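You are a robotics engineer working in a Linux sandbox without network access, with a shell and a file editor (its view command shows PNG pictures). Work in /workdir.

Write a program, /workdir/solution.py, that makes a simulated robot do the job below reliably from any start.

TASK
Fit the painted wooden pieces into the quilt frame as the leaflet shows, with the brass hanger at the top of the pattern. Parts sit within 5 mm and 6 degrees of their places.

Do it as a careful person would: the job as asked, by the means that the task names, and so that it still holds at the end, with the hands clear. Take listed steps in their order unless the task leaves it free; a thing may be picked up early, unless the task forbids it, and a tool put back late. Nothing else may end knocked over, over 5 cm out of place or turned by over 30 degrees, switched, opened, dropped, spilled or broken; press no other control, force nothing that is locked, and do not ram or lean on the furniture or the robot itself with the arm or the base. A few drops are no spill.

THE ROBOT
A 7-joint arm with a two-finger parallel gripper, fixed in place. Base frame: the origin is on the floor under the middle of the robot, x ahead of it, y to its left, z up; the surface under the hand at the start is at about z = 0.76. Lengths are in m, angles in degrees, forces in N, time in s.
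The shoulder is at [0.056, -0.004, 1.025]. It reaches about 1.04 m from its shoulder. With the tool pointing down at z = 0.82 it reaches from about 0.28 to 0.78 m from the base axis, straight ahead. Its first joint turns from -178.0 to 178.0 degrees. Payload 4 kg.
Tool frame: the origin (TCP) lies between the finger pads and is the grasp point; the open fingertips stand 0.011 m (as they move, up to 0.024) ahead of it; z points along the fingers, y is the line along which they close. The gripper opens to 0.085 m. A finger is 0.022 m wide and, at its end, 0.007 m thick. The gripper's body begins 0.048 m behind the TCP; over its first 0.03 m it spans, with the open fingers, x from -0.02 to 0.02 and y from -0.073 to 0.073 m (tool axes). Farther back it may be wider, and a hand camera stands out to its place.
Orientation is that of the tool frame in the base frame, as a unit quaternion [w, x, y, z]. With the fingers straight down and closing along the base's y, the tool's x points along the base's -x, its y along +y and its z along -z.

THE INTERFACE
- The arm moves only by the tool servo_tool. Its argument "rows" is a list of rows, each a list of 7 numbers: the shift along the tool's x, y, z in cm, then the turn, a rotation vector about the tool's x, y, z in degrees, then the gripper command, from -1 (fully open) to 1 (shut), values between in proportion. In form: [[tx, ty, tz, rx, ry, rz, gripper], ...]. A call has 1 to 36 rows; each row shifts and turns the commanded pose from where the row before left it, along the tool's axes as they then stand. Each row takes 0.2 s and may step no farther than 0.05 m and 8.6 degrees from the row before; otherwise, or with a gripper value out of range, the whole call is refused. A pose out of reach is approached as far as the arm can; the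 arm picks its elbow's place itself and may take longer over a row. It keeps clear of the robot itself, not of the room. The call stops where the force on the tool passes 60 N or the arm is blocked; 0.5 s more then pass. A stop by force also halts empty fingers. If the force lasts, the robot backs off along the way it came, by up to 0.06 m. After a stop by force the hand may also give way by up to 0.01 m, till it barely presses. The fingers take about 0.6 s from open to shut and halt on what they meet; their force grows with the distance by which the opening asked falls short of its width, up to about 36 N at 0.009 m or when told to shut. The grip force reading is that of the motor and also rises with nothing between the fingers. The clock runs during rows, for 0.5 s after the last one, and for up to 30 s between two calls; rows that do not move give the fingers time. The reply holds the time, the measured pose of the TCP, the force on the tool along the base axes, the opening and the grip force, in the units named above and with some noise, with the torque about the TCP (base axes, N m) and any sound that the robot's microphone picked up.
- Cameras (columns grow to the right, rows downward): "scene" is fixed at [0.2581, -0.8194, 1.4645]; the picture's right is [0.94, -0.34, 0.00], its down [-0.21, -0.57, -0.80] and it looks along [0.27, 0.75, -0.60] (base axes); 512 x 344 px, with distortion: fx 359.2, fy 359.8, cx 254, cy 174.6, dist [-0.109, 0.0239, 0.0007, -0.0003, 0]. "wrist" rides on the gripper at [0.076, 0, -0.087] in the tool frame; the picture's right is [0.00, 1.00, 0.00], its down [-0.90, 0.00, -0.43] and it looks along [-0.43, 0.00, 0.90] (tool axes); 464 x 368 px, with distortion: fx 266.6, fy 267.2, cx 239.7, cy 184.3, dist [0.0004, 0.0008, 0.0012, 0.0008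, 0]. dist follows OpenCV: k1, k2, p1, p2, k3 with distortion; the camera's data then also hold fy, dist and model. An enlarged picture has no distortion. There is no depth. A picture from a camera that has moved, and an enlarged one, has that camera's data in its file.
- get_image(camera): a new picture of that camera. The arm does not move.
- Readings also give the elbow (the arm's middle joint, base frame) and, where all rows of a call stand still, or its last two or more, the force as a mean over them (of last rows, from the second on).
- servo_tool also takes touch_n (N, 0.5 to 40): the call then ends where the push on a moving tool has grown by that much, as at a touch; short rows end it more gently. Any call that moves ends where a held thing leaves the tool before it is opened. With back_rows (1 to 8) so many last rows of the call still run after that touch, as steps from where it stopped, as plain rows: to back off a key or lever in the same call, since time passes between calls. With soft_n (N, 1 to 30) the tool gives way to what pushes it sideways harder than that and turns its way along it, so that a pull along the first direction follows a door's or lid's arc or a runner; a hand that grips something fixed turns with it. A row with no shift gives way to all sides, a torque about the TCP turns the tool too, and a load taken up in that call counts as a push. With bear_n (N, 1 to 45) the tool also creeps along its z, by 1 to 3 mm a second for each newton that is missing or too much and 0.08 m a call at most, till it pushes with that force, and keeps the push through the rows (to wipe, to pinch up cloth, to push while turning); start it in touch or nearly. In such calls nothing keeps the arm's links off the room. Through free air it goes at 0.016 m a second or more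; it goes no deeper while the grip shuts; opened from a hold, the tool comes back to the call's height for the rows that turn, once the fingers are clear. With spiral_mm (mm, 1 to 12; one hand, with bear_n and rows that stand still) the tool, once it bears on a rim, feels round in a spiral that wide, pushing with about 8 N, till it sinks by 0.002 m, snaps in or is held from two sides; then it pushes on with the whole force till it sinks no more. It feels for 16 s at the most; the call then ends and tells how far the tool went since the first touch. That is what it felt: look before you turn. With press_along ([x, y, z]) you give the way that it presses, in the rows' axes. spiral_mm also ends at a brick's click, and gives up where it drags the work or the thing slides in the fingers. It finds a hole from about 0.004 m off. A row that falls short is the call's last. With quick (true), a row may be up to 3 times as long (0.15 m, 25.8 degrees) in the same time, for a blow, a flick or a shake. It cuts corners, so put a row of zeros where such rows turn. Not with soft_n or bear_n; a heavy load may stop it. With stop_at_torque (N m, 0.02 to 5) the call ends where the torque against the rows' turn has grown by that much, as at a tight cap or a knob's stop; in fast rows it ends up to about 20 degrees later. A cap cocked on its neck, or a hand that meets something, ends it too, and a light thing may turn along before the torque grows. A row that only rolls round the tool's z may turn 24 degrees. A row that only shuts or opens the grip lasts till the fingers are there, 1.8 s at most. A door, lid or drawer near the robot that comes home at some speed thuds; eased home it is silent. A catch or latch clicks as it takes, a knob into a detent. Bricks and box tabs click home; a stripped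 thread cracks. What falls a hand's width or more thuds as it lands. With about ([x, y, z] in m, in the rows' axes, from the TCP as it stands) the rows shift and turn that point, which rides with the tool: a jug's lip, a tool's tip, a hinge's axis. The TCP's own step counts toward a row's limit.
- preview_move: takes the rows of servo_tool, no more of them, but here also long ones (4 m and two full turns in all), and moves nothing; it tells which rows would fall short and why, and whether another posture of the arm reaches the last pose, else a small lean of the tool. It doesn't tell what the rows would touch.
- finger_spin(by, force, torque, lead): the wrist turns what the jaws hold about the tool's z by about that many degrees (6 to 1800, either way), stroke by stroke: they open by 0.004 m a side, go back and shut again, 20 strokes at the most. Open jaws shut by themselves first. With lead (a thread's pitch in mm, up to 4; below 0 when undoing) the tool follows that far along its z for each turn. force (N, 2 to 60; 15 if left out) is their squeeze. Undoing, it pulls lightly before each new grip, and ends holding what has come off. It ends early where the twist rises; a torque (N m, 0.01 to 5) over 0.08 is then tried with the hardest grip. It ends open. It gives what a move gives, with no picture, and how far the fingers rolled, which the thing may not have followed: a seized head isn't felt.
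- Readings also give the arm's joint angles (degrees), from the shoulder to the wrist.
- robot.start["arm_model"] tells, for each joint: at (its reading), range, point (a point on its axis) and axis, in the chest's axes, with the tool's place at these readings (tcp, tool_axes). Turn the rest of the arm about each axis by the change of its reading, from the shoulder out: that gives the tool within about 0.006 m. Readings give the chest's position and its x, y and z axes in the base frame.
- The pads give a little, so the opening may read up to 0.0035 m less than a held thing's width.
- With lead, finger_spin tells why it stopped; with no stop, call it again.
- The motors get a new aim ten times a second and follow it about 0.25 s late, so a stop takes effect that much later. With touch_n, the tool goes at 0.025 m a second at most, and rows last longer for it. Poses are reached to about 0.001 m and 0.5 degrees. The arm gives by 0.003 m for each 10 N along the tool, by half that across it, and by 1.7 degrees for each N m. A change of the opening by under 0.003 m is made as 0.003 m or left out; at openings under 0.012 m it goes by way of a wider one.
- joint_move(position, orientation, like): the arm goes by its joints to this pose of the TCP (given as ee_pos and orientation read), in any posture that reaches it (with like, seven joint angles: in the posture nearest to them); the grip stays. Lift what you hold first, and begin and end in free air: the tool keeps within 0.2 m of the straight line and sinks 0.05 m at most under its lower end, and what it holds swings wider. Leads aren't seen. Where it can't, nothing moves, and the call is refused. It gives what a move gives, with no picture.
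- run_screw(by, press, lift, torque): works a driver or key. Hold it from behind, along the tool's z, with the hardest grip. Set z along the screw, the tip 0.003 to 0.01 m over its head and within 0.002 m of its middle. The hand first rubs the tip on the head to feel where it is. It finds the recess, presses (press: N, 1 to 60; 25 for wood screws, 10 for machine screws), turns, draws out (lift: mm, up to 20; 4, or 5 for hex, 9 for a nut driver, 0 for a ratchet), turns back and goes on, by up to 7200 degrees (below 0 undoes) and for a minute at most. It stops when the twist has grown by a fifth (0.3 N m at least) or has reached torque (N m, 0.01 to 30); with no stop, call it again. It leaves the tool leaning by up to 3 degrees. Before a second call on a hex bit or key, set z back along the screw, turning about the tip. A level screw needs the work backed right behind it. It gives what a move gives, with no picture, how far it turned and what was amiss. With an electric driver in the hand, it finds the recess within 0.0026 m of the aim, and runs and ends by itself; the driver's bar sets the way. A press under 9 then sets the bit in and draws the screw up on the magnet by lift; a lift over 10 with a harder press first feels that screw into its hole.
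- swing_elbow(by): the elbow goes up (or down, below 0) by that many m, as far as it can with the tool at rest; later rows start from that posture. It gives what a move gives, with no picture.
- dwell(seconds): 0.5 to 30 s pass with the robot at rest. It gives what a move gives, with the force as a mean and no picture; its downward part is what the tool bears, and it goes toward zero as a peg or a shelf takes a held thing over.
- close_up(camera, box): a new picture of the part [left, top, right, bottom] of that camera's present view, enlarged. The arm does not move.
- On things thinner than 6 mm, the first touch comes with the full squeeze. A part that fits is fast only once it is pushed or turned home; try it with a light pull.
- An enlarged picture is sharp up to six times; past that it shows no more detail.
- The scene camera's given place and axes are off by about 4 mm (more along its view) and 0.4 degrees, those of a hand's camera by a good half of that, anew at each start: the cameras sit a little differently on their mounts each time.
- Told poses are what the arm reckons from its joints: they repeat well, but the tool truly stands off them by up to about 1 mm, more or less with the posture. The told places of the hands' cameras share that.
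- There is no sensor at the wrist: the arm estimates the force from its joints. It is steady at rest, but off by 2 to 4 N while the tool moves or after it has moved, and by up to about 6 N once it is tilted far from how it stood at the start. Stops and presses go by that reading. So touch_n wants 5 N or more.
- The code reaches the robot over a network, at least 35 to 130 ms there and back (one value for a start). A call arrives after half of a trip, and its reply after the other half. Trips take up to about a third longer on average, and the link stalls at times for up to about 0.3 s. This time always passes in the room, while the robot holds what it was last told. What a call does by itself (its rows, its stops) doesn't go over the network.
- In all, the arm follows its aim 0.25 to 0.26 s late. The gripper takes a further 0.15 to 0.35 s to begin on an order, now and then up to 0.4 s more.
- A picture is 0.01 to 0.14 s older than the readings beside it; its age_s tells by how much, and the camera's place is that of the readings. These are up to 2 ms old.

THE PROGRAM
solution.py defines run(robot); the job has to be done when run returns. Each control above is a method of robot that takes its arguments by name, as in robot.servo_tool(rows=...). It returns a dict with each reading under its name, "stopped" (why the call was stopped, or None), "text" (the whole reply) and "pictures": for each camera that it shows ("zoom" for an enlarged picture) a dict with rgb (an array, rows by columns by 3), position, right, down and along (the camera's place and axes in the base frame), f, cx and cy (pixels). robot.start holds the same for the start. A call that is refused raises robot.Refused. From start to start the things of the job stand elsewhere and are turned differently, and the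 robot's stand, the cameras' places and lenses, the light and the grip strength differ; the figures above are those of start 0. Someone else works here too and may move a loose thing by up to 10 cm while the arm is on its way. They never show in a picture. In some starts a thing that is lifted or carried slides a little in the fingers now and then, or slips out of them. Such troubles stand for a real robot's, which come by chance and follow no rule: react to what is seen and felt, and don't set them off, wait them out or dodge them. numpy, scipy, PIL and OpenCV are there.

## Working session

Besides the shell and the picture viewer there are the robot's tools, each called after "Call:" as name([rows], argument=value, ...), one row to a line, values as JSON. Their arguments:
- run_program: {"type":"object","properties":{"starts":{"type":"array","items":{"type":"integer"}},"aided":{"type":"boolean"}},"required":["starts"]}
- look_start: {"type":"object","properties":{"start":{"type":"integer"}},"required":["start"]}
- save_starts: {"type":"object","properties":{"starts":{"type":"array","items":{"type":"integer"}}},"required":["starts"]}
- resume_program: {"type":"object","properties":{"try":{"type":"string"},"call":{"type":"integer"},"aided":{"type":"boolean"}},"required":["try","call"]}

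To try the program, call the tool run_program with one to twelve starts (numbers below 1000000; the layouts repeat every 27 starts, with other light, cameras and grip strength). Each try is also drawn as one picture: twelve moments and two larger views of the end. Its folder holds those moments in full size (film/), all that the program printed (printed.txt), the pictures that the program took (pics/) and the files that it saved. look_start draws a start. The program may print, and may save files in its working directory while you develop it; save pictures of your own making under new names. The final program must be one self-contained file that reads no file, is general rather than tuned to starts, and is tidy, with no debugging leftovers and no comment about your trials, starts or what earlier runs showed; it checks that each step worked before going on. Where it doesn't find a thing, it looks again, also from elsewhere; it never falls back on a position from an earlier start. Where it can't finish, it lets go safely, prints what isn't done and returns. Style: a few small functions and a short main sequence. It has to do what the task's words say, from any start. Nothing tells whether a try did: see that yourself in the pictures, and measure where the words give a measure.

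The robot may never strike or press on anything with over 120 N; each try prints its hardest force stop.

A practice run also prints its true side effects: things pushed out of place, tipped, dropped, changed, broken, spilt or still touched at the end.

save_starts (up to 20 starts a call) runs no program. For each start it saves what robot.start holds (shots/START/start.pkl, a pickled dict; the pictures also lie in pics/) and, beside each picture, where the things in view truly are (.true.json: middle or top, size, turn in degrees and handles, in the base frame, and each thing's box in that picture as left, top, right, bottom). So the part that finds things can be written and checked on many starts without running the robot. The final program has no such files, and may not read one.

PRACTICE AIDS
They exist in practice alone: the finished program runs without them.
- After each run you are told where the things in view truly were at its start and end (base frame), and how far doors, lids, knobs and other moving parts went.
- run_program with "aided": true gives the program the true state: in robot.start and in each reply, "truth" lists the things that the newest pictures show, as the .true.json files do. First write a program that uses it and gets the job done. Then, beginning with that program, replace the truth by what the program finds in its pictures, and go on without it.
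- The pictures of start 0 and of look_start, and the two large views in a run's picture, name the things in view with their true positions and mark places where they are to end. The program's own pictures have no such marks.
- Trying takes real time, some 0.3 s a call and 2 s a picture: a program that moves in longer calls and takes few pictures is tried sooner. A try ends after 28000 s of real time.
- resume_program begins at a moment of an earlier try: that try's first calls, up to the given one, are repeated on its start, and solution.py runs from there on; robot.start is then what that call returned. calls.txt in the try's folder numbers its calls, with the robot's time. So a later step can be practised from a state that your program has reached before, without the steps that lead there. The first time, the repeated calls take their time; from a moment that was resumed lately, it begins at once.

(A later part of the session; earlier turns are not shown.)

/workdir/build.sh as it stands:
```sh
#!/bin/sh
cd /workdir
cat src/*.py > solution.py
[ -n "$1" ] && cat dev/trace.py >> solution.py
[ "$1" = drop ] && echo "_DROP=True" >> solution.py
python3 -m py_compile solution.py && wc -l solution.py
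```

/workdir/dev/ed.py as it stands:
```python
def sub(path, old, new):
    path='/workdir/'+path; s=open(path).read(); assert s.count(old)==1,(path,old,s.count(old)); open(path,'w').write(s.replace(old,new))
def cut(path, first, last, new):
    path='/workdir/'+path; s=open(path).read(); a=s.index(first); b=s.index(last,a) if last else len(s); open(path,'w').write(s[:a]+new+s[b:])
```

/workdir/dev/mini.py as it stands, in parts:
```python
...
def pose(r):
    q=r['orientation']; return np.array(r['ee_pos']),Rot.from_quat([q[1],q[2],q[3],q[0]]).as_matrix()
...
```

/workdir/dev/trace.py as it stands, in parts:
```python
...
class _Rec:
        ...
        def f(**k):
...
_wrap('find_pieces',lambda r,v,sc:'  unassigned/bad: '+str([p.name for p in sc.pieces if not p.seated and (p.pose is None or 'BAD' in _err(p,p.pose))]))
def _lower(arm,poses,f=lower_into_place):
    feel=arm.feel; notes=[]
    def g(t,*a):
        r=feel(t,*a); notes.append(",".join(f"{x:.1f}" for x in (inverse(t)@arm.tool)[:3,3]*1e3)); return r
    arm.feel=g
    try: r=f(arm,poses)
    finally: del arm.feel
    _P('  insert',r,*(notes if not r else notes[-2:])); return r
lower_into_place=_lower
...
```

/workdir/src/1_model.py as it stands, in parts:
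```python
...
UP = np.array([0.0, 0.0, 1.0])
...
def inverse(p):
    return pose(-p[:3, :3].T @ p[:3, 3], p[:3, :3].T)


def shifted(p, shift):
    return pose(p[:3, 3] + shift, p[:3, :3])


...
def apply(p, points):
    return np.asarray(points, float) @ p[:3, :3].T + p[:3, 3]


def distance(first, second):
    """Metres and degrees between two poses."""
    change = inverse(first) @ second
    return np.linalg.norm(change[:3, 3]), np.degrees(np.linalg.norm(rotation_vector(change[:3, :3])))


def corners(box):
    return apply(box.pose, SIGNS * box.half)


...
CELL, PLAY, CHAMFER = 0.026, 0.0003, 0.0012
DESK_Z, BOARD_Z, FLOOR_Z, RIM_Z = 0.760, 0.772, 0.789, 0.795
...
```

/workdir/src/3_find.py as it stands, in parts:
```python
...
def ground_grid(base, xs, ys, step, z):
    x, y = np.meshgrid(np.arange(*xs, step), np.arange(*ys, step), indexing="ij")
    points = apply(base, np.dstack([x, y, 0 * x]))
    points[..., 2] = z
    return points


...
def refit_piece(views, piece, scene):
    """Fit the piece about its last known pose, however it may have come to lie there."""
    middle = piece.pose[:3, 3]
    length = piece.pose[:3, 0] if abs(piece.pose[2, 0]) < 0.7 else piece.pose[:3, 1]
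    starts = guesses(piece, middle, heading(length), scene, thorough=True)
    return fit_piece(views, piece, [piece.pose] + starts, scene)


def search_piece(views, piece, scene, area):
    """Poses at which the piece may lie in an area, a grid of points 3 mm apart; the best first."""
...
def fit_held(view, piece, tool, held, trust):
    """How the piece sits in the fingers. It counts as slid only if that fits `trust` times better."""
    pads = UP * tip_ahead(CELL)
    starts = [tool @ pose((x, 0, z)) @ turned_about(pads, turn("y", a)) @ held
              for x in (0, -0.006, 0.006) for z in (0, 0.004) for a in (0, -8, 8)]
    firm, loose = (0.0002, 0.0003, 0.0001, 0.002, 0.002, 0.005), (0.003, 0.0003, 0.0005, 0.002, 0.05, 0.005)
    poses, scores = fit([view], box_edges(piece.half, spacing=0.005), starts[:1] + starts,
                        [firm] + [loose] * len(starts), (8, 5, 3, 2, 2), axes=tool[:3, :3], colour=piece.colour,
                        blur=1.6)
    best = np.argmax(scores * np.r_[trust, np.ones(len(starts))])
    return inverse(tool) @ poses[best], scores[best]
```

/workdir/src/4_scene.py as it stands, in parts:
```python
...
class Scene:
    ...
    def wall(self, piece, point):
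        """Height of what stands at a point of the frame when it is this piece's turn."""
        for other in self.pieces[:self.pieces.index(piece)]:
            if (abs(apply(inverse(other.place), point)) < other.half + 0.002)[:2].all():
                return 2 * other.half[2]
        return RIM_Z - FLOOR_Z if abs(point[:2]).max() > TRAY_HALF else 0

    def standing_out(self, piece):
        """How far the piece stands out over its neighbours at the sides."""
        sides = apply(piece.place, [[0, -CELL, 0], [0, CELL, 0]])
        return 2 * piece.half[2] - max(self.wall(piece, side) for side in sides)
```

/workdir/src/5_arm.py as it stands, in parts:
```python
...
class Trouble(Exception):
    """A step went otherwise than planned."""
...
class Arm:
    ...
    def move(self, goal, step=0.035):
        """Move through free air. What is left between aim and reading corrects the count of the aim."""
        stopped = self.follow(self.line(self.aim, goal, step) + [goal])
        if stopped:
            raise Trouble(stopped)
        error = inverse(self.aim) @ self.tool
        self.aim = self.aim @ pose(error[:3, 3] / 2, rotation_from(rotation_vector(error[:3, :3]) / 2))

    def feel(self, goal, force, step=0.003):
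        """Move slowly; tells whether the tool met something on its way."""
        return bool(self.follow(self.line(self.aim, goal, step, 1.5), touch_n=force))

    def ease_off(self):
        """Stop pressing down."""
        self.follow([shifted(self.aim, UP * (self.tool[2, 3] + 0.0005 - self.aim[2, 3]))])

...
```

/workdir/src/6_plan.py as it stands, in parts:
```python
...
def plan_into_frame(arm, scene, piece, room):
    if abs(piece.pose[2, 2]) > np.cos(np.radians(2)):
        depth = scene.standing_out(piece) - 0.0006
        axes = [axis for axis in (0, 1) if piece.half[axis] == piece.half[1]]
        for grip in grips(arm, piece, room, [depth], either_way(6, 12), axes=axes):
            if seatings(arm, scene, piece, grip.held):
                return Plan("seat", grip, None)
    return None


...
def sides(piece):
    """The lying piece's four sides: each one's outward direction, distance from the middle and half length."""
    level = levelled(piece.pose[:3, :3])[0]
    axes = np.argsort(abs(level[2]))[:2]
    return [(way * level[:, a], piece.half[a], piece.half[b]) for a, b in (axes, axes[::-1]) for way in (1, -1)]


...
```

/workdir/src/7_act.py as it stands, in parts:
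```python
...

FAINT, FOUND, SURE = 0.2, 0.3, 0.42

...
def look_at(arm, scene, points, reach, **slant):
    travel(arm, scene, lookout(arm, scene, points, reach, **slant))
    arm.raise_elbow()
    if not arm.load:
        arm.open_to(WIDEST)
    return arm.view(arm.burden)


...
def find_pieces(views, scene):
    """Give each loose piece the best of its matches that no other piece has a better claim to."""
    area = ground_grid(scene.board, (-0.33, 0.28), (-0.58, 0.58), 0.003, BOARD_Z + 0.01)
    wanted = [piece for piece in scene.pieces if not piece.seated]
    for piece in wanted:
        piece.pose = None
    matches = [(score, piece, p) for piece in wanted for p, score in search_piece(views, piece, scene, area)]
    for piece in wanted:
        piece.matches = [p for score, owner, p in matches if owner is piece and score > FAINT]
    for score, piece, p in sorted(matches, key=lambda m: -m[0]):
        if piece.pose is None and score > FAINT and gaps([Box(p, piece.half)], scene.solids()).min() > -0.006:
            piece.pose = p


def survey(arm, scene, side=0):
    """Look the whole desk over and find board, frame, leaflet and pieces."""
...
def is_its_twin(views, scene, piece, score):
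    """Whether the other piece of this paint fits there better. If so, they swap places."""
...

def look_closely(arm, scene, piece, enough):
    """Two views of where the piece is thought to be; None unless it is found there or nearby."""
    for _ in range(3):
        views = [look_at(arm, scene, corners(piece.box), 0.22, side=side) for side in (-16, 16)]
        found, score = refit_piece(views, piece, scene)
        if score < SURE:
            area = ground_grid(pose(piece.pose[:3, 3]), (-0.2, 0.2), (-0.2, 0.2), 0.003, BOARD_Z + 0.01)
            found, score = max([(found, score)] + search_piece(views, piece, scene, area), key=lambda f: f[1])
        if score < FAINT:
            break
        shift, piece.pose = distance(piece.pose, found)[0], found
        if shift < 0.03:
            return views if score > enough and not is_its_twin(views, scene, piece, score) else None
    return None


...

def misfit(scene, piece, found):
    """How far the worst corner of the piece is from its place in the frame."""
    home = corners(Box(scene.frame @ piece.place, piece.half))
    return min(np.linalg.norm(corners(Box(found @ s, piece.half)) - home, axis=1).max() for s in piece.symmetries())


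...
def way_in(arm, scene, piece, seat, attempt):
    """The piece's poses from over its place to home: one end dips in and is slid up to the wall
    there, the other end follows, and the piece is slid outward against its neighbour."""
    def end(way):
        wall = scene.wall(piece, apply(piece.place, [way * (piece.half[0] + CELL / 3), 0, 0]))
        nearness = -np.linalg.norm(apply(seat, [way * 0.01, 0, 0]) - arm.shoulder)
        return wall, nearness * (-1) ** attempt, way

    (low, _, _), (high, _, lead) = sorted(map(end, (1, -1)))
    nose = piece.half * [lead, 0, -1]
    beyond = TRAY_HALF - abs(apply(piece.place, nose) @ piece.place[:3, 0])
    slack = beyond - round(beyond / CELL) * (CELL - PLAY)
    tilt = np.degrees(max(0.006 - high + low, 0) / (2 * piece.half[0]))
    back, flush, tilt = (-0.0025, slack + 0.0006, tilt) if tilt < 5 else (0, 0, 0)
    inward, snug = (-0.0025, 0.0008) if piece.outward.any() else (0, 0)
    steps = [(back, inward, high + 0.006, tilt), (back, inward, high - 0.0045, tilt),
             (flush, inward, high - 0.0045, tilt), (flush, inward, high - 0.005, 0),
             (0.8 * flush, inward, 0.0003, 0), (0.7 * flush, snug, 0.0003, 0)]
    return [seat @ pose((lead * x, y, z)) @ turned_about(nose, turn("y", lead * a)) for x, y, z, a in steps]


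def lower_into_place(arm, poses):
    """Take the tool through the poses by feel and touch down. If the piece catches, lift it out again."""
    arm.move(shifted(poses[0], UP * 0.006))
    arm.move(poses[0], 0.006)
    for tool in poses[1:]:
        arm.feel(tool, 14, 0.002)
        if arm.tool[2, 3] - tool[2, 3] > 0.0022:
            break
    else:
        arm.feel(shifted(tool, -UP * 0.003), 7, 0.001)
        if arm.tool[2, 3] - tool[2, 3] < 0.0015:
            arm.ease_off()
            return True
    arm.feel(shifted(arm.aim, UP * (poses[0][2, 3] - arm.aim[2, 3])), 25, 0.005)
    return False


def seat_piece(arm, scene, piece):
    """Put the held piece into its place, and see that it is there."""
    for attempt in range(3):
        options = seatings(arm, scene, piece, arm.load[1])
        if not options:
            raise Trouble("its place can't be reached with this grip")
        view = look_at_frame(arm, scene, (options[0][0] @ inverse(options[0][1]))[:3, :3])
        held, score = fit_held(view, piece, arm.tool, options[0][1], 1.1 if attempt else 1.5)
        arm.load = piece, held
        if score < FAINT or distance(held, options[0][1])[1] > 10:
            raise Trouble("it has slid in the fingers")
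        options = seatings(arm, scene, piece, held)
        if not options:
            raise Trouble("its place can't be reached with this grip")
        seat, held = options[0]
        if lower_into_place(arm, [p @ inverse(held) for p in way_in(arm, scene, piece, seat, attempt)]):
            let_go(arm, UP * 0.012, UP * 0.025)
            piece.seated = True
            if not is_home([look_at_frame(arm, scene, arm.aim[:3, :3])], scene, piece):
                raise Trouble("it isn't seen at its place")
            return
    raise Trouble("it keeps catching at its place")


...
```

```bash
cd /workdir && cat > /tmp/e.py <<'E'
from ed import *
A='src/7_act.py'
cut(A,"def look_closely(","def misfit(",'''def look_closely(arm, scene, piece):
    """Look twice where the piece is thought to be. Gives its score and pose there or nearby, and the views."""
    for _ in range(3):
        views = [look_at(arm, scene, corners(piece.box), 0.22, side=side) for side in (-16, 16)]
        found, score = refit_piece(views, piece, scene)
        if score < SURE:
            area = ground_grid(pose(piece.pose[:3, 3]), (-0.2, 0.2), (-0.2, 0.2), 0.003, BOARD_Z)
            found, score = max([(found, score)] + search_piece(views, piece, scene, area), key=lambda f: f[1])
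        if score < FAINT:
            break
        shift, piece.pose = distance(piece.pose, found)[0], found
        if shift < 0.03:
            return 0 if is_its_twin(views, scene, piece, score) else score, found, views
    return 0, None, None


def locate(arm, scene, piece):
    """Find the piece where it was last seen, or else where a new survey suggests. Gives the views of it.

    Against its own colour a piece shows only faintly; so with each survey that finds nothing
    better, less is asked of the best sighting."""
    best = 0, None, None
    for side, enough in ((None, CLEAR), (14, FOUND), (-14, FAINT)):
        if side:
            survey(arm, scene, side)
        piece.matches = ([] if piece.pose is None else [piece.pose]) + piece.matches[:2]
        for _ in range(4):
            if piece.matches and best[0] < CLEAR:
                piece.pose = piece.matches.pop(0)
                best = max(best, look_closely(arm, scene, piece), key=lambda b: b[0])
        piece.pose, piece.matches = None, []
        if best[0] >= enough:
            piece.pose = best[1]
            return best[2]
    raise Trouble("it isn't to be seen")


''')
sub(A,"FAINT, FOUND, SURE = 0.2, 0.3, 0.42","FAINT, FOUND, CLEAR, SURE = 0.2, 0.3, 0.38, 0.42")
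sub(A,"(-0.58, 0.58), 0.003, BOARD_Z + 0.01)","(-0.58, 0.58), 0.003, BOARD_Z)")
sub(A,"(-0.0025, slack + 0.0006, tilt)","(-0.0025, slack + 0.0011 + 0.0008 * attempt, tilt)")
sub(A,"(0.8 * flush, inward, 0.0003, 0), (0.7 * flush, snug, 0.0003, 0)]","(0.85 * flush, inward, 0.0003, 0), (0.7 * flush, snug, 0.0003, 0)]")
cut(A,"def lower_into_place(","def seat_piece(",'''def lower_into_place(arm, poses, wall):
    """Take the tool through the poses by feel and touch down. If the piece catches, lift it out again.
    The lower the wall that it may ride on, the nearer to the floor it must come to count as down."""
    tolerance = min(wall / 4, 0.004)
    arm.move(shifted(poses[0], UP * 0.006))
    arm.move(poses[0], 0.006)
    for tool, allowed in zip(poses[1:], [0.0022] * 3 + [tolerance + 0.0007] * 2):
        arm.feel(tool, 14, 0.002)
        if arm.tool[2, 3] - tool[2, 3] > allowed:
            break
    else:
        arm.feel(shifted(arm.aim, UP * (arm.tool[2, 3] - 0.003 - arm.aim[2, 3])), 7, 0.001)
        if arm.tool[2, 3] - tool[2, 3] < tolerance:
            arm.ease_off()
            return True
    arm.feel(shifted(arm.aim, UP * (poses[0][2, 3] - arm.aim[2, 3])), 25, 0.005)
    return False


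''')
sub(A,'''        if lower_into_place(arm, [p @ inverse(held) for p in way_in(arm, scene, piece, seat, attempt)]):
''','''        poses = [p @ inverse(held) for p in way_in(arm, scene, piece, seat, attempt)]
        if lower_into_place(arm, poses, scene.side_wall(piece)):
''')
cut('src/4_scene.py',"    def standing_out(",None,'''    def side_wall(self, piece):
        """Height of the taller of the piece's neighbours at its sides."""
        return max(self.wall(piece, side) for side in apply(piece.place, [[0, -CELL, 0], [0, CELL, 0]]))


''')
sub('src/6_plan.py',"scene.standing_out(piece) - 0.0006","2 * piece.half[2] - scene.side_wall(piece) - 0.0006")
sub('src/3_find.py',"for z in (0, 0.004)","for z in (0, 0.002, 0.004)")
sub('dev/trace.py',"def _lower(arm,poses,f=","def _lower(arm,poses,wall,f=")
sub('dev/trace.py',"r=f(arm,poses)","r=f(arm,poses,wall)")
E
dev/x.sh /tmp/e.py; ./build.sh; grep -h "held" runs/02*/out.txt runs/019*/out.txt | sed 's/.*change \[\([^]]*\)\] \[\([^]]*\)\] err\[\([^]]*\)\].*tilt \(.*\)/\1 | \2 | \3 | \4/' | awk '{x=$1-$9; z=$3+$11; if ($3>0.5 || $11>1.1 || $1>1 || $1<-1 || $9>1.6 || $9<-1.6 || $10>1.6 || $10<-1.6) print}' | head -30; grep -h -c "held" runs/02*/out.txt runs/019*/out.txt | paste -sd+ | bc
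```

```text
1616 solution.py
-1.1  0.3  0.1 |  0.   0.1 -0.1 |  1.5 -0.3  0.2 | 0.3/0 
-0.1  0.6 -0.  |  0. -0. -0. | 0.1 1.7 0.4 | 0.4/1 
-0.1  0.4 -0.  |  0.  -0.   0.2 | 0.1 1.9 0.  | 0.5/0 
 0.1  0.2 -0.  |  0.  -0.   0.3 |  2.8 -0.5  0.6 | 0.1/0 
0.2 0.4 0.  | 0. 0. 0. | -0.2  1.8  0.9 | 0.2/1 
0.1 0.4 0.  | 0.  0.  0.1 |  1.9 -0.3 -0.4 | 0.4/0 
0.1 0.1 0.  | -0.  0.  0. | -0.6  2.   1.1 | 0.3/0 
-0.2  0.2 -0.  |  0. -0.  0. |  2.1 -0.1  0.6 | 0.3/1 
-0.   0.1  0.  | -0.  -0.  -0.1 | -0.2  0.1  3.3 | 0.1/0 BAD 
0.1 0.2 4.  |  0.  -0.4  0.1 | -0.  -0.2 -0.6 | 0.2/0 
[624  991s]    STOP stopped in row 3: the held thing left the tool; the commanded pose is now t [-1.8, -1.6, -0.5] 0.0
-0.1  0.4  0.  |  0.  0. -0. | -0.2 -0.4  1.3 | 0.1/0 
[769 1209s]    STOP stopped in row 26: the held thing left the tool; the commanded pose is now  [0.9, -0.9, -0.7] 0.0
0.1 0.1 0.  | -0.  0.  0. | 0.2 0.8 1.2 | 0.2/0 
[132  223s]    STOP stopped in row 3: the held thing left the tool; the commanded pose is now t [-1.1, -1.0, -0.7] 0.0
-0.1  0.4  3.9 |  0.  -1.1 -0.  | -0.2 -0.4 -1.7 | 1.3/0 
0.2 0.4 0.  | 0.  0.  0.1 | -0.2 -0.2  1.5 | 0.2/0 
-0.6  0.   3.5 |  0.  -2.2 -0.  | -0.8 -0.6 -1.7 | 2.2/1 
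 0.6  0.  -0.3 |  0.   9.7 -0.  | -1.8 -0.  -3.6 | 7.6/13 BAD 
-0.2  0.4  3.5 |  0.  -1.6  0.  | -0.9 -0.1 -0.6 | 1.8/0 
[782 1204s]    STOP stopped in row 3: the held thing left the tool; the commanded pose is now t [-2.1, -0.8, 0.0] 0.0
0.  0.6 4.3 | 0.  2.3 0.1 | -0.4 -0.2 -0.2 | 2.5/1 
-1.1  0.4  3.9 | -0.   2.6  0.1 | -0.3 -1.7 -2.5 | 2.8/1 
0.1 0.3 0.  | -0.  0.  0. |  0.2 -0.2  1.5 | 0.4/0 
[232  368s]    STOP stopped in row 2: the held thing left the tool; the commanded pose is now t [-0.2, 1.1, 1.7] 0.0
0.2 0.8 3.8 | -0.  -0.4  0.1 |  0.3 -0.1 -0.6 | 0.2/0 
-0.2  0.6  3.8 |  0.  -1.9 -0.  |  0.2 -0.1 -1.9 | 1.9/0 
 1.  -0.1  3.8 |  0.   0.8 -0.  |  0.7  0.5 -4.9 | 4.7/8 BAD 
-1.2  0.3  0.2 | 0.  0.6 0.1 |  0.1 -0.3 -0.  | 0.6/0 
[ 73  127s]    STOP stopped in row 2: the held thing left the tool; the commanded pose is now t [0.6, -1.0, -0.9] 0.0bash: bc: command not found
```

```bash
cd /workdir && ls && cat build.sh && wc -l src/*.py solution.py
```

```text
__pycache__
build.sh
dev
pics
runs
shots
solution.py
src
start0
truth.py
v
#!/bin/sh
cd /workdir
cat src/*.py > solution.py
[ -n "$1" ] && cat dev/trace.py >> solution.py
[ "$1" = drop ] && echo "_DROP=True" >> solution.py
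python3 -m py_compile solution.py && wc -l solution.py
   216 src/1_model.py
   198 src/2_vision.py
   267 src/3_find.py
    78 src/4_scene.py
   156 src/5_arm.py
   314 src/6_plan.py
   313 src/7_act.py
    74 src/8_main.py
  1616 solution.py
  3232 total
```

```bash
cd /workdir && cat src/7_act.py src/8_main.py
```

```text
# ---------------------------------------------------------------- looking

FAINT, FOUND, CLEAR, SURE = 0.2, 0.3, 0.38, 0.42


def travel(arm, scene, goal):
    for waypoint in route(arm, scene, goal, hand_boxes(arm.opening) + arm.burden, arm.load and arm.load[0]):
        arm.move(waypoint)


def straighten(arm, scene):
    if arm.tool[2, 3] < DESK_Z + 0.25:
        travel(arm, scene, arm.home())
    arm.unwind()


def look_at(arm, scene, points, reach, **slant):
    travel(arm, scene, lookout(arm, scene, points, reach, **slant))
    arm.raise_elbow()
    if not arm.load:
        arm.open_to(WIDEST)
    return arm.view(arm.burden)


def look_over_desk(arm, scene, side=0):
    columns = (-0.36, -0.12, 0.12, 0.36)
    spots = [(-0.11, y) for y in columns] + [(0.10, y) for y in columns[::-1]]
    return [look_at(arm, scene, [apply(scene.board, [x, y, 0])], 0.34, side=side) for x, y in spots]


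def find_frame(arm, scene, views):
    """Find the frame in these views and look at it from three sides."""
    frame, score = spot_frame(views, scene.board)
    if scene.frame is not None:
        frame, score = max((frame, score), fit_frame(views, scene), key=lambda f: f[1])
    if score < FAINT / 2:
        raise Trouble("the frame isn't to be seen")
    scene.move_frame(frame)
    close = [look_at(arm, scene, [frame[:3, 3]], 0.27, twist=twist) for twist in (85, 0, -85)]
    if arm.mount is None:
        arm.mount = calibrate(views + close, frame)
        for view in views + close:
            view.camera = view.told @ arm.mount
    scene.move_frame(facing_hanger(close, fit_frame(close, scene)[0]))


def find_pieces(views, scene):
    """Give each loose piece the best of its matches that no other piece has a better claim to."""
    area = ground_grid(scene.board, (-0.33, 0.28), (-0.58, 0.58), 0.003, BOARD_Z)
    wanted = [piece for piece in scene.pieces if not piece.seated]
    for piece in wanted:
        piece.pose = None
    matches = [(score, piece, p) for piece in wanted for p, score in search_piece(views, piece, scene, area)]
    for piece in wanted:
        piece.matches = [p for score, owner, p in matches if owner is piece and score > FAINT]
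    for score, piece, p in sorted(matches, key=lambda m: -m[0]):
        if piece.pose is None and score > FAINT and gaps([Box(p, piece.half)], scene.solids()).min() > -0.006:
            piece.pose = p


def survey(arm, scene, side=0):
    """Look the whole desk over and find board, frame, leaflet and pieces."""
    if arm.mount is None or arm.awry:
        straighten(arm, scene)
    views = look_over_desk(arm, scene, side)
    scene.board = fit_board(views, scene.board)
    arm.balance = white_balance(views, scene.board)
    for view in views:
        view.balance = arm.balance
    find_frame(arm, scene, views)
    scene.board = fit_board(views, scene.board)
    scene.leaflet = fit_leaflet(views, scene.board)
    find_pieces(views, scene)
    scene.surveyed = True


def is_its_twin(views, scene, piece, score):
    """Whether the other piece of this paint fits there better. If so, they swap places."""
    for twin in (p for p in scene.pieces if p.colour == piece.colour and p is not piece and not p.seated):
        before, twin.pose, piece.pose = twin.pose, piece.pose, None
        found, twin_score = refit_piece(views, twin, scene)
        if twin_score > score:
            twin.pose = found
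            piece.matches += [] if before is None else [before]
            return True
        twin.pose, piece.pose = before, twin.pose
    return False


def look_closely(arm, scene, piece):
    """Look twice where the piece is thought to be. Gives its score and pose there or nearby, and the views."""
    for _ in range(3):
        views = [look_at(arm, scene, corners(piece.box), 0.22, side=side) for side in (-16, 16)]
        found, score = refit_piece(views, piece, scene)
        if score < SURE:
            area = ground_grid(pose(piece.pose[:3, 3]), (-0.2, 0.2), (-0.2, 0.2), 0.003, BOARD_Z)
            found, score = max([(found, score)] + search_piece(views, piece, scene, area), key=lambda f: f[1])
        if score < FAINT:
            break
        shift, piece.pose = distance(piece.pose, found)[0], found
        if shift < 0.03:
            return 0 if is_its_twin(views, scene, piece, score) else score, found, views
    return 0, None, None


def locate(arm, scene, piece):
    """Find the piece where it was last seen, or else where a new survey suggests. Gives the views of it.

    Against its own colour a piece shows only faintly; so with each survey that finds nothing
    better, less is asked of the best sighting."""
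    best = 0, None, None
    for side, enough in ((None, CLEAR), (14, FOUND), (-14, FAINT)):
        if side:
            survey(arm, scene, side)
        piece.matches = ([] if piece.pose is None else [piece.pose]) + piece.matches[:2]
        for _ in range(4):
            if piece.matches and best[0] < CLEAR:
                piece.pose = piece.matches.pop(0)
                best = max(best, look_closely(arm, scene, piece), key=lambda b: b[0])
        piece.pose, piece.matches = None, []
        if best[0] >= enough:
            piece.pose = best[1]
            return best[2]
    raise Trouble("it isn't to be seen")


def misfit(scene, piece, found):
    """How far the worst corner of the piece is from its place in the frame."""
    home = corners(Box(scene.frame @ piece.place, piece.half))
    return min(np.linalg.norm(corners(Box(found @ s, piece.half)) - home, axis=1).max() for s in piece.symmetries())


def look_at_frame(arm, scene, rotation):
    """A view of the whole frame with the hand turned as given; the frame's pose is brought up to date."""
    against_frame = heading(rotation[:, 0]) - heading(scene.frame[:, 0])
    for enough in (0.55, FOUND):
        rotation = pointing(heading(scene.frame[:, 0]) + against_frame)
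        travel(arm, scene, arm.drawn_in(pose(scene.frame[:3, 3] + rotation @ [0.04, 0, -0.118], rotation)))
        view = arm.view()
        frame, score = fit_frame([view], scene, moved(arm.tool, arm.burden))
        if score > enough:
            scene.move_frame(frame)
            return view
        find_frame(arm, scene, [look_at(arm, scene, [scene.frame[:3, 3]], 0.38)])
    raise Trouble("the frame isn't to be seen clearly")


def is_home(views, scene, piece):
    """Whether its paint shows at its place, with no clearly better fit elsewhere. If so, it is seated."""
    piece.pose, piece.seated = scene.frame @ piece.place, False
    found, score = refit_piece(views, piece, scene)
    _, (at_home,) = fit(views, box_edges(piece.half), [piece.pose], np.array(FLAT) / 100, (3, 2, 2),
                        colour=piece.colour, blockers=scene.quilt())
    astray = misfit(scene, piece, found) > 0.0035 and score > max(SURE, at_home + 0.25)
    piece.seated = not astray and at_home > FAINT / 2 and painted(views, piece, scene.quilt()) > 0.6
    piece.pose = piece.pose if piece.seated else found
    return piece.seated


# ---------------------------------------------------------------- handling

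def approach(arm, scene, piece, grip, views):
    """Bring the hand before the piece and look once more. Gives the grip's pose as now seen."""
    piece.failed_grips.append(grip.tool)
    arm.open_to(grip.opening)
    travel(arm, scene, backed(grip.tool, APPROACH))
    view = arm.view()
    alone, score = fit_piece([view], piece, [piece.pose], scene)
    found, _ = fit_piece(views + [view], piece, [piece.pose], scene)
    if score < FAINT or distance(alone, piece.pose)[0] > 0.006 or distance(found, piece.pose)[1] > 6:
        raise Trouble("it no longer lies where it was seen")
    tool, piece.pose = found @ inverse(piece.pose) @ grip.tool, found
    arm.move(backed(tool, APPROACH * 0.7))
    return tool


def pick_up(arm, scene, piece, grip, views):
    tool = approach(arm, scene, piece, grip, views)
    if all(arm.feel(tool, 9, step) and distance(arm.tool, tool)[0] > 0.002 for step in (0.005, 0.002)):
        raise Trouble("the fingers met something on the way down")
    lying = inverse(arm.tool) @ piece.pose
    held = pose((inverse(arm.tool) @ tool)[:3, 3] * [1, 0, 1]) @ grip.held
    arm.open_to(0)
    if not grip.width - 0.003 < arm.opening < 2 * abs(lying[1, :3]) @ piece.half + 0.003:
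        arm.open_to(grip.opening)
        raise Trouble("the fingers didn't close on it")
    arm.load, piece.failed_grips = (piece, held), []
    arm.move(shifted(arm.aim, UP * HOP), 0.004)
    if arm.opening > grip.width + 0.003:
        arm.load = piece, lying
        raise Trouble("it sits askew in the fingers")


def let_go(arm, *ways):
    """Open the fingers a little and leave by these shifts, the first one by feel."""
    piece, held = arm.load
    piece.pose, arm.load = arm.tool @ held, None
    arm.open_to(arm.opening + 0.007)
    arm.feel(shifted(arm.aim, ways[0]), 15, 0.004)
    for way in ways[1:]:
        arm.move(shifted(arm.aim, way), 0.015)


def lay_down(arm, scene, grip, end):
    piece, tool = arm.load[0], end @ inverse(grip.held)
    travel(arm, scene, shifted(tool, UP * APPROACH))
    arm.move(shifted(tool, UP * 0.015), 0.015)
    arm.feel(shifted(tool, UP * (BOARD_Z - 0.001 - underside(Box(end, piece.half)))), 7, 0.002)
    arm.ease_off()
    let_go(arm, *way_out(tool))
    piece.pose = resting(piece.half, piece.pose[:3, 3], levelled(piece.pose[:3, :3])[0], BOARD_Z)


def push(arm, scene, piece, grip, end, views):
    way = unit(end[:3, 3] - piece.pose[:3, 3])
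    length = distance(end, piece.pose)[0] + STANDOFF
    tool = approach(arm, scene, piece, grip, views)
    if arm.feel(tool, 8) and distance(arm.tool, tool)[0] > 0.002:
        raise Trouble("the fingers met something on the way down")
    arm.feel(shifted(tool, length * way), 8)
    piece.pose = shifted(piece.pose, max((arm.tool - tool)[:3, 3] @ way - STANDOFF, 0) * way)
    arm.feel(shifted(arm.aim, -STANDOFF * way), 15)
    arm.feel(backed(arm.aim, APPROACH), 15, 0.005)


def way_in(arm, scene, piece, seat, attempt):
    """The piece's poses from over its place to home: one end dips in and is slid up to the wall
    there, the other end follows, and the piece is slid outward against its neighbour."""
    def end(way):
        wall = scene.wall(piece, apply(piece.place, [way * (piece.half[0] + CELL / 3), 0, 0]))
        nearness = -np.linalg.norm(apply(seat, [way * 0.01, 0, 0]) - arm.shoulder)
        return wall, nearness * (-1) ** attempt, way

    (low, _, _), (high, _, lead) = sorted(map(end, (1, -1)))
    nose = piece.half * [lead, 0, -1]
    beyond = TRAY_HALF - abs(apply(piece.place, nose) @ piece.place[:3, 0])
    slack = beyond - round(beyond / CELL) * (CELL - PLAY)
    tilt = np.degrees(max(0.006 - high + low, 0) / (2 * piece.half[0]))
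    back, flush, tilt = (-0.0025, slack + 0.0011 + 0.0008 * attempt, tilt) if tilt < 5 else (0, 0, 0)
    inward, snug = (-0.0025, 0.0008) if piece.outward.any() else (0, 0)
    steps = [(back, inward, high + 0.006, tilt), (back, inward, high - 0.0045, tilt),
             (flush, inward, high - 0.0045, tilt), (flush, inward, high - 0.005, 0),
             (0.85 * flush, inward, 0.0003, 0), (0.7 * flush, snug, 0.0003, 0)]
    return [seat @ pose((lead * x, y, z)) @ turned_about(nose, turn("y", lead * a)) for x, y, z, a in steps]


def lower_into_place(arm, poses, wall):
    """Take the tool through the poses by feel and touch down. If the piece catches, lift it out again.
    The lower the wall that it may ride on, the nearer to the floor it must come to count as down."""
    tolerance = min(wall / 4, 0.004)
    arm.move(shifted(poses[0], UP * 0.006))
    arm.move(poses[0], 0.006)
    for tool, allowed in zip(poses[1:], [0.0022] * 3 + [tolerance + 0.0007] * 2):
        arm.feel(tool, 14, 0.002)
        if arm.tool[2, 3] - tool[2, 3] > allowed:
            break
    else:
        arm.feel(shifted(arm.aim, UP * (arm.tool[2, 3] - 0.003 - arm.aim[2, 3])), 7, 0.001)
        if arm.tool[2, 3] - tool[2, 3] < tolerance:
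            arm.ease_off()
            return True
    arm.feel(shifted(arm.aim, UP * (poses[0][2, 3] - arm.aim[2, 3])), 25, 0.005)
    return False


def seat_piece(arm, scene, piece):
    """Put the held piece into its place, and see that it is there."""
    for attempt in range(3):
        options = seatings(arm, scene, piece, arm.load[1])
        if not options:
            raise Trouble("its place can't be reached with this grip")
        view = look_at_frame(arm, scene, (options[0][0] @ inverse(options[0][1]))[:3, :3])
        held, score = fit_held(view, piece, arm.tool, options[0][1], 1.1 if attempt else 1.5)
        arm.load = piece, held
        if score < FAINT or distance(held, options[0][1])[1] > 10:
            raise Trouble("it has slid in the fingers")
        options = seatings(arm, scene, piece, held)
        if not options:
            raise Trouble("its place can't be reached with this grip")
        seat, held = options[0]
        poses = [p @ inverse(held) for p in way_in(arm, scene, piece, seat, attempt)]
        if lower_into_place(arm, poses, scene.side_wall(piece)):
            let_go(arm, UP * 0.012, UP * 0.025)
            piece.seated = True
            if not is_home([look_at_frame(arm, scene, arm.aim[:3, :3])], scene, piece):
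                raise Trouble("it isn't seen at its place")
            return
    raise Trouble("it keeps catching at its place")


def recover(arm, scene):
    """Get the hand empty and into free air after trouble."""
    arm.follow([arm.aim] * 2)
    if min(map(underside, moved(arm.tool, hand_boxes(arm.opening)))) < CRUISE_Z - 0.02:
        arm.feel(arm.drawn_in(backed(arm.aim, APPROACH)), 20, 0.005)
    if arm.awry:
        straighten(arm, scene)
    if arm.load:
        piece, held = arm.load
        grip = Grip(arm.tool, held, arm.opening, arm.opening)
        level = levelled((arm.tool @ held)[:3, :3])[0]
        end = laying(arm, scene, piece, grip, [level], free_places(scene, piece, level))
        if end is not None:
            lay_down(arm, scene, grip, end)
        else:
            arm.feel(shifted(arm.aim, UP * (DESK_Z - underside(Box(arm.tool @ held, piece.half)))), 8, 0.005)
            let_go(arm, UP * 0.012, UP * 0.025)
    for piece in scene.loose():
        middle = piece.pose[:3, 3]
        if underside(piece.box) > scene.support(middle) + 0.015:
            piece.pose = resting(piece.half, middle, levelled(piece.pose[:3, :3])[0], scene.support(middle))


# ---------------------------------------------------------------- the job

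def carry_out(arm, scene, piece, plan, views):
    if plan.action == "push":
        push(arm, scene, piece, plan.grip, plan.end, views)
        return
    pick_up(arm, scene, piece, plan.grip, views)
    if plan.action == "seat":
        seat_piece(arm, scene, piece)
    else:
        lay_down(arm, scene, plan.grip, plan.end)


def advance(arm, scene, piece):
    """Take the piece one step toward its place, or first move another that is in the way."""
    views = locate(arm, scene, piece)
    if misfit(scene, piece, piece.pose) < 0.0035 and is_home(views, scene, piece):
        return
    choice = choose(arm, scene, piece, True, 2)
    if choice and choice[0] is not piece:
        piece = choice[0]
        views = locate(arm, scene, piece)
        choice = choose(arm, scene, piece, False, 0)
    if not choice:
        piece.failed_grips.clear()
        raise Trouble("there is no room to grip it")
    carry_out(arm, scene, *choice, views)


def put_in(arm, scene, piece):
    """Work at the piece till it is seated. After trouble the hand is freed; after more, the desk surveyed."""
    troubles, upset = 0, False
    for _ in range(18):
        if piece.seated or troubles > 8:
            break
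        try:
            if upset:
                recover(arm, scene)
            if not scene.surveyed:
                survey(arm, scene)
            upset = False
            advance(arm, scene, piece)
        except Trouble as trouble:
            print(f"{piece.name}: {trouble}")
            troubles, upset = troubles + 1, True
            scene.surveyed &= troubles % 2 == 1
    return piece.seated


def stand_back(arm, scene):
    """End with the hand empty and high over the frame, and see that every piece still shows in it."""
    for _ in range(3):
        try:
            recover(arm, scene)
            if scene.frame is not None:
                views = [look_at(arm, scene, [scene.frame[:3, 3]], 0.3, twist=twist) for twist in (70, -20)]
                scene.move_frame(fit_frame(views, scene)[0])
                for piece in scene.pieces:
                    piece.seated = piece.seated and painted(views, piece, scene.quilt(piece)) > 0.4
            return
        except Trouble as trouble:
            print(trouble)


def run(robot):
    arm = Arm(robot)
    scene = Scene(spot_board(View(robot.start["pictures"]["scene"])))
    for _ in range(2):
        went_well = all(put_in(arm, scene, piece) for piece in scene.pieces)
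        stand_back(arm, scene)
        missing = [piece.name for piece in scene.pieces if not piece.seated]
        if not went_well or not missing:
            break
    print("Not in place: " + ", ".join(missing) if missing else "All pieces are in place.")
```

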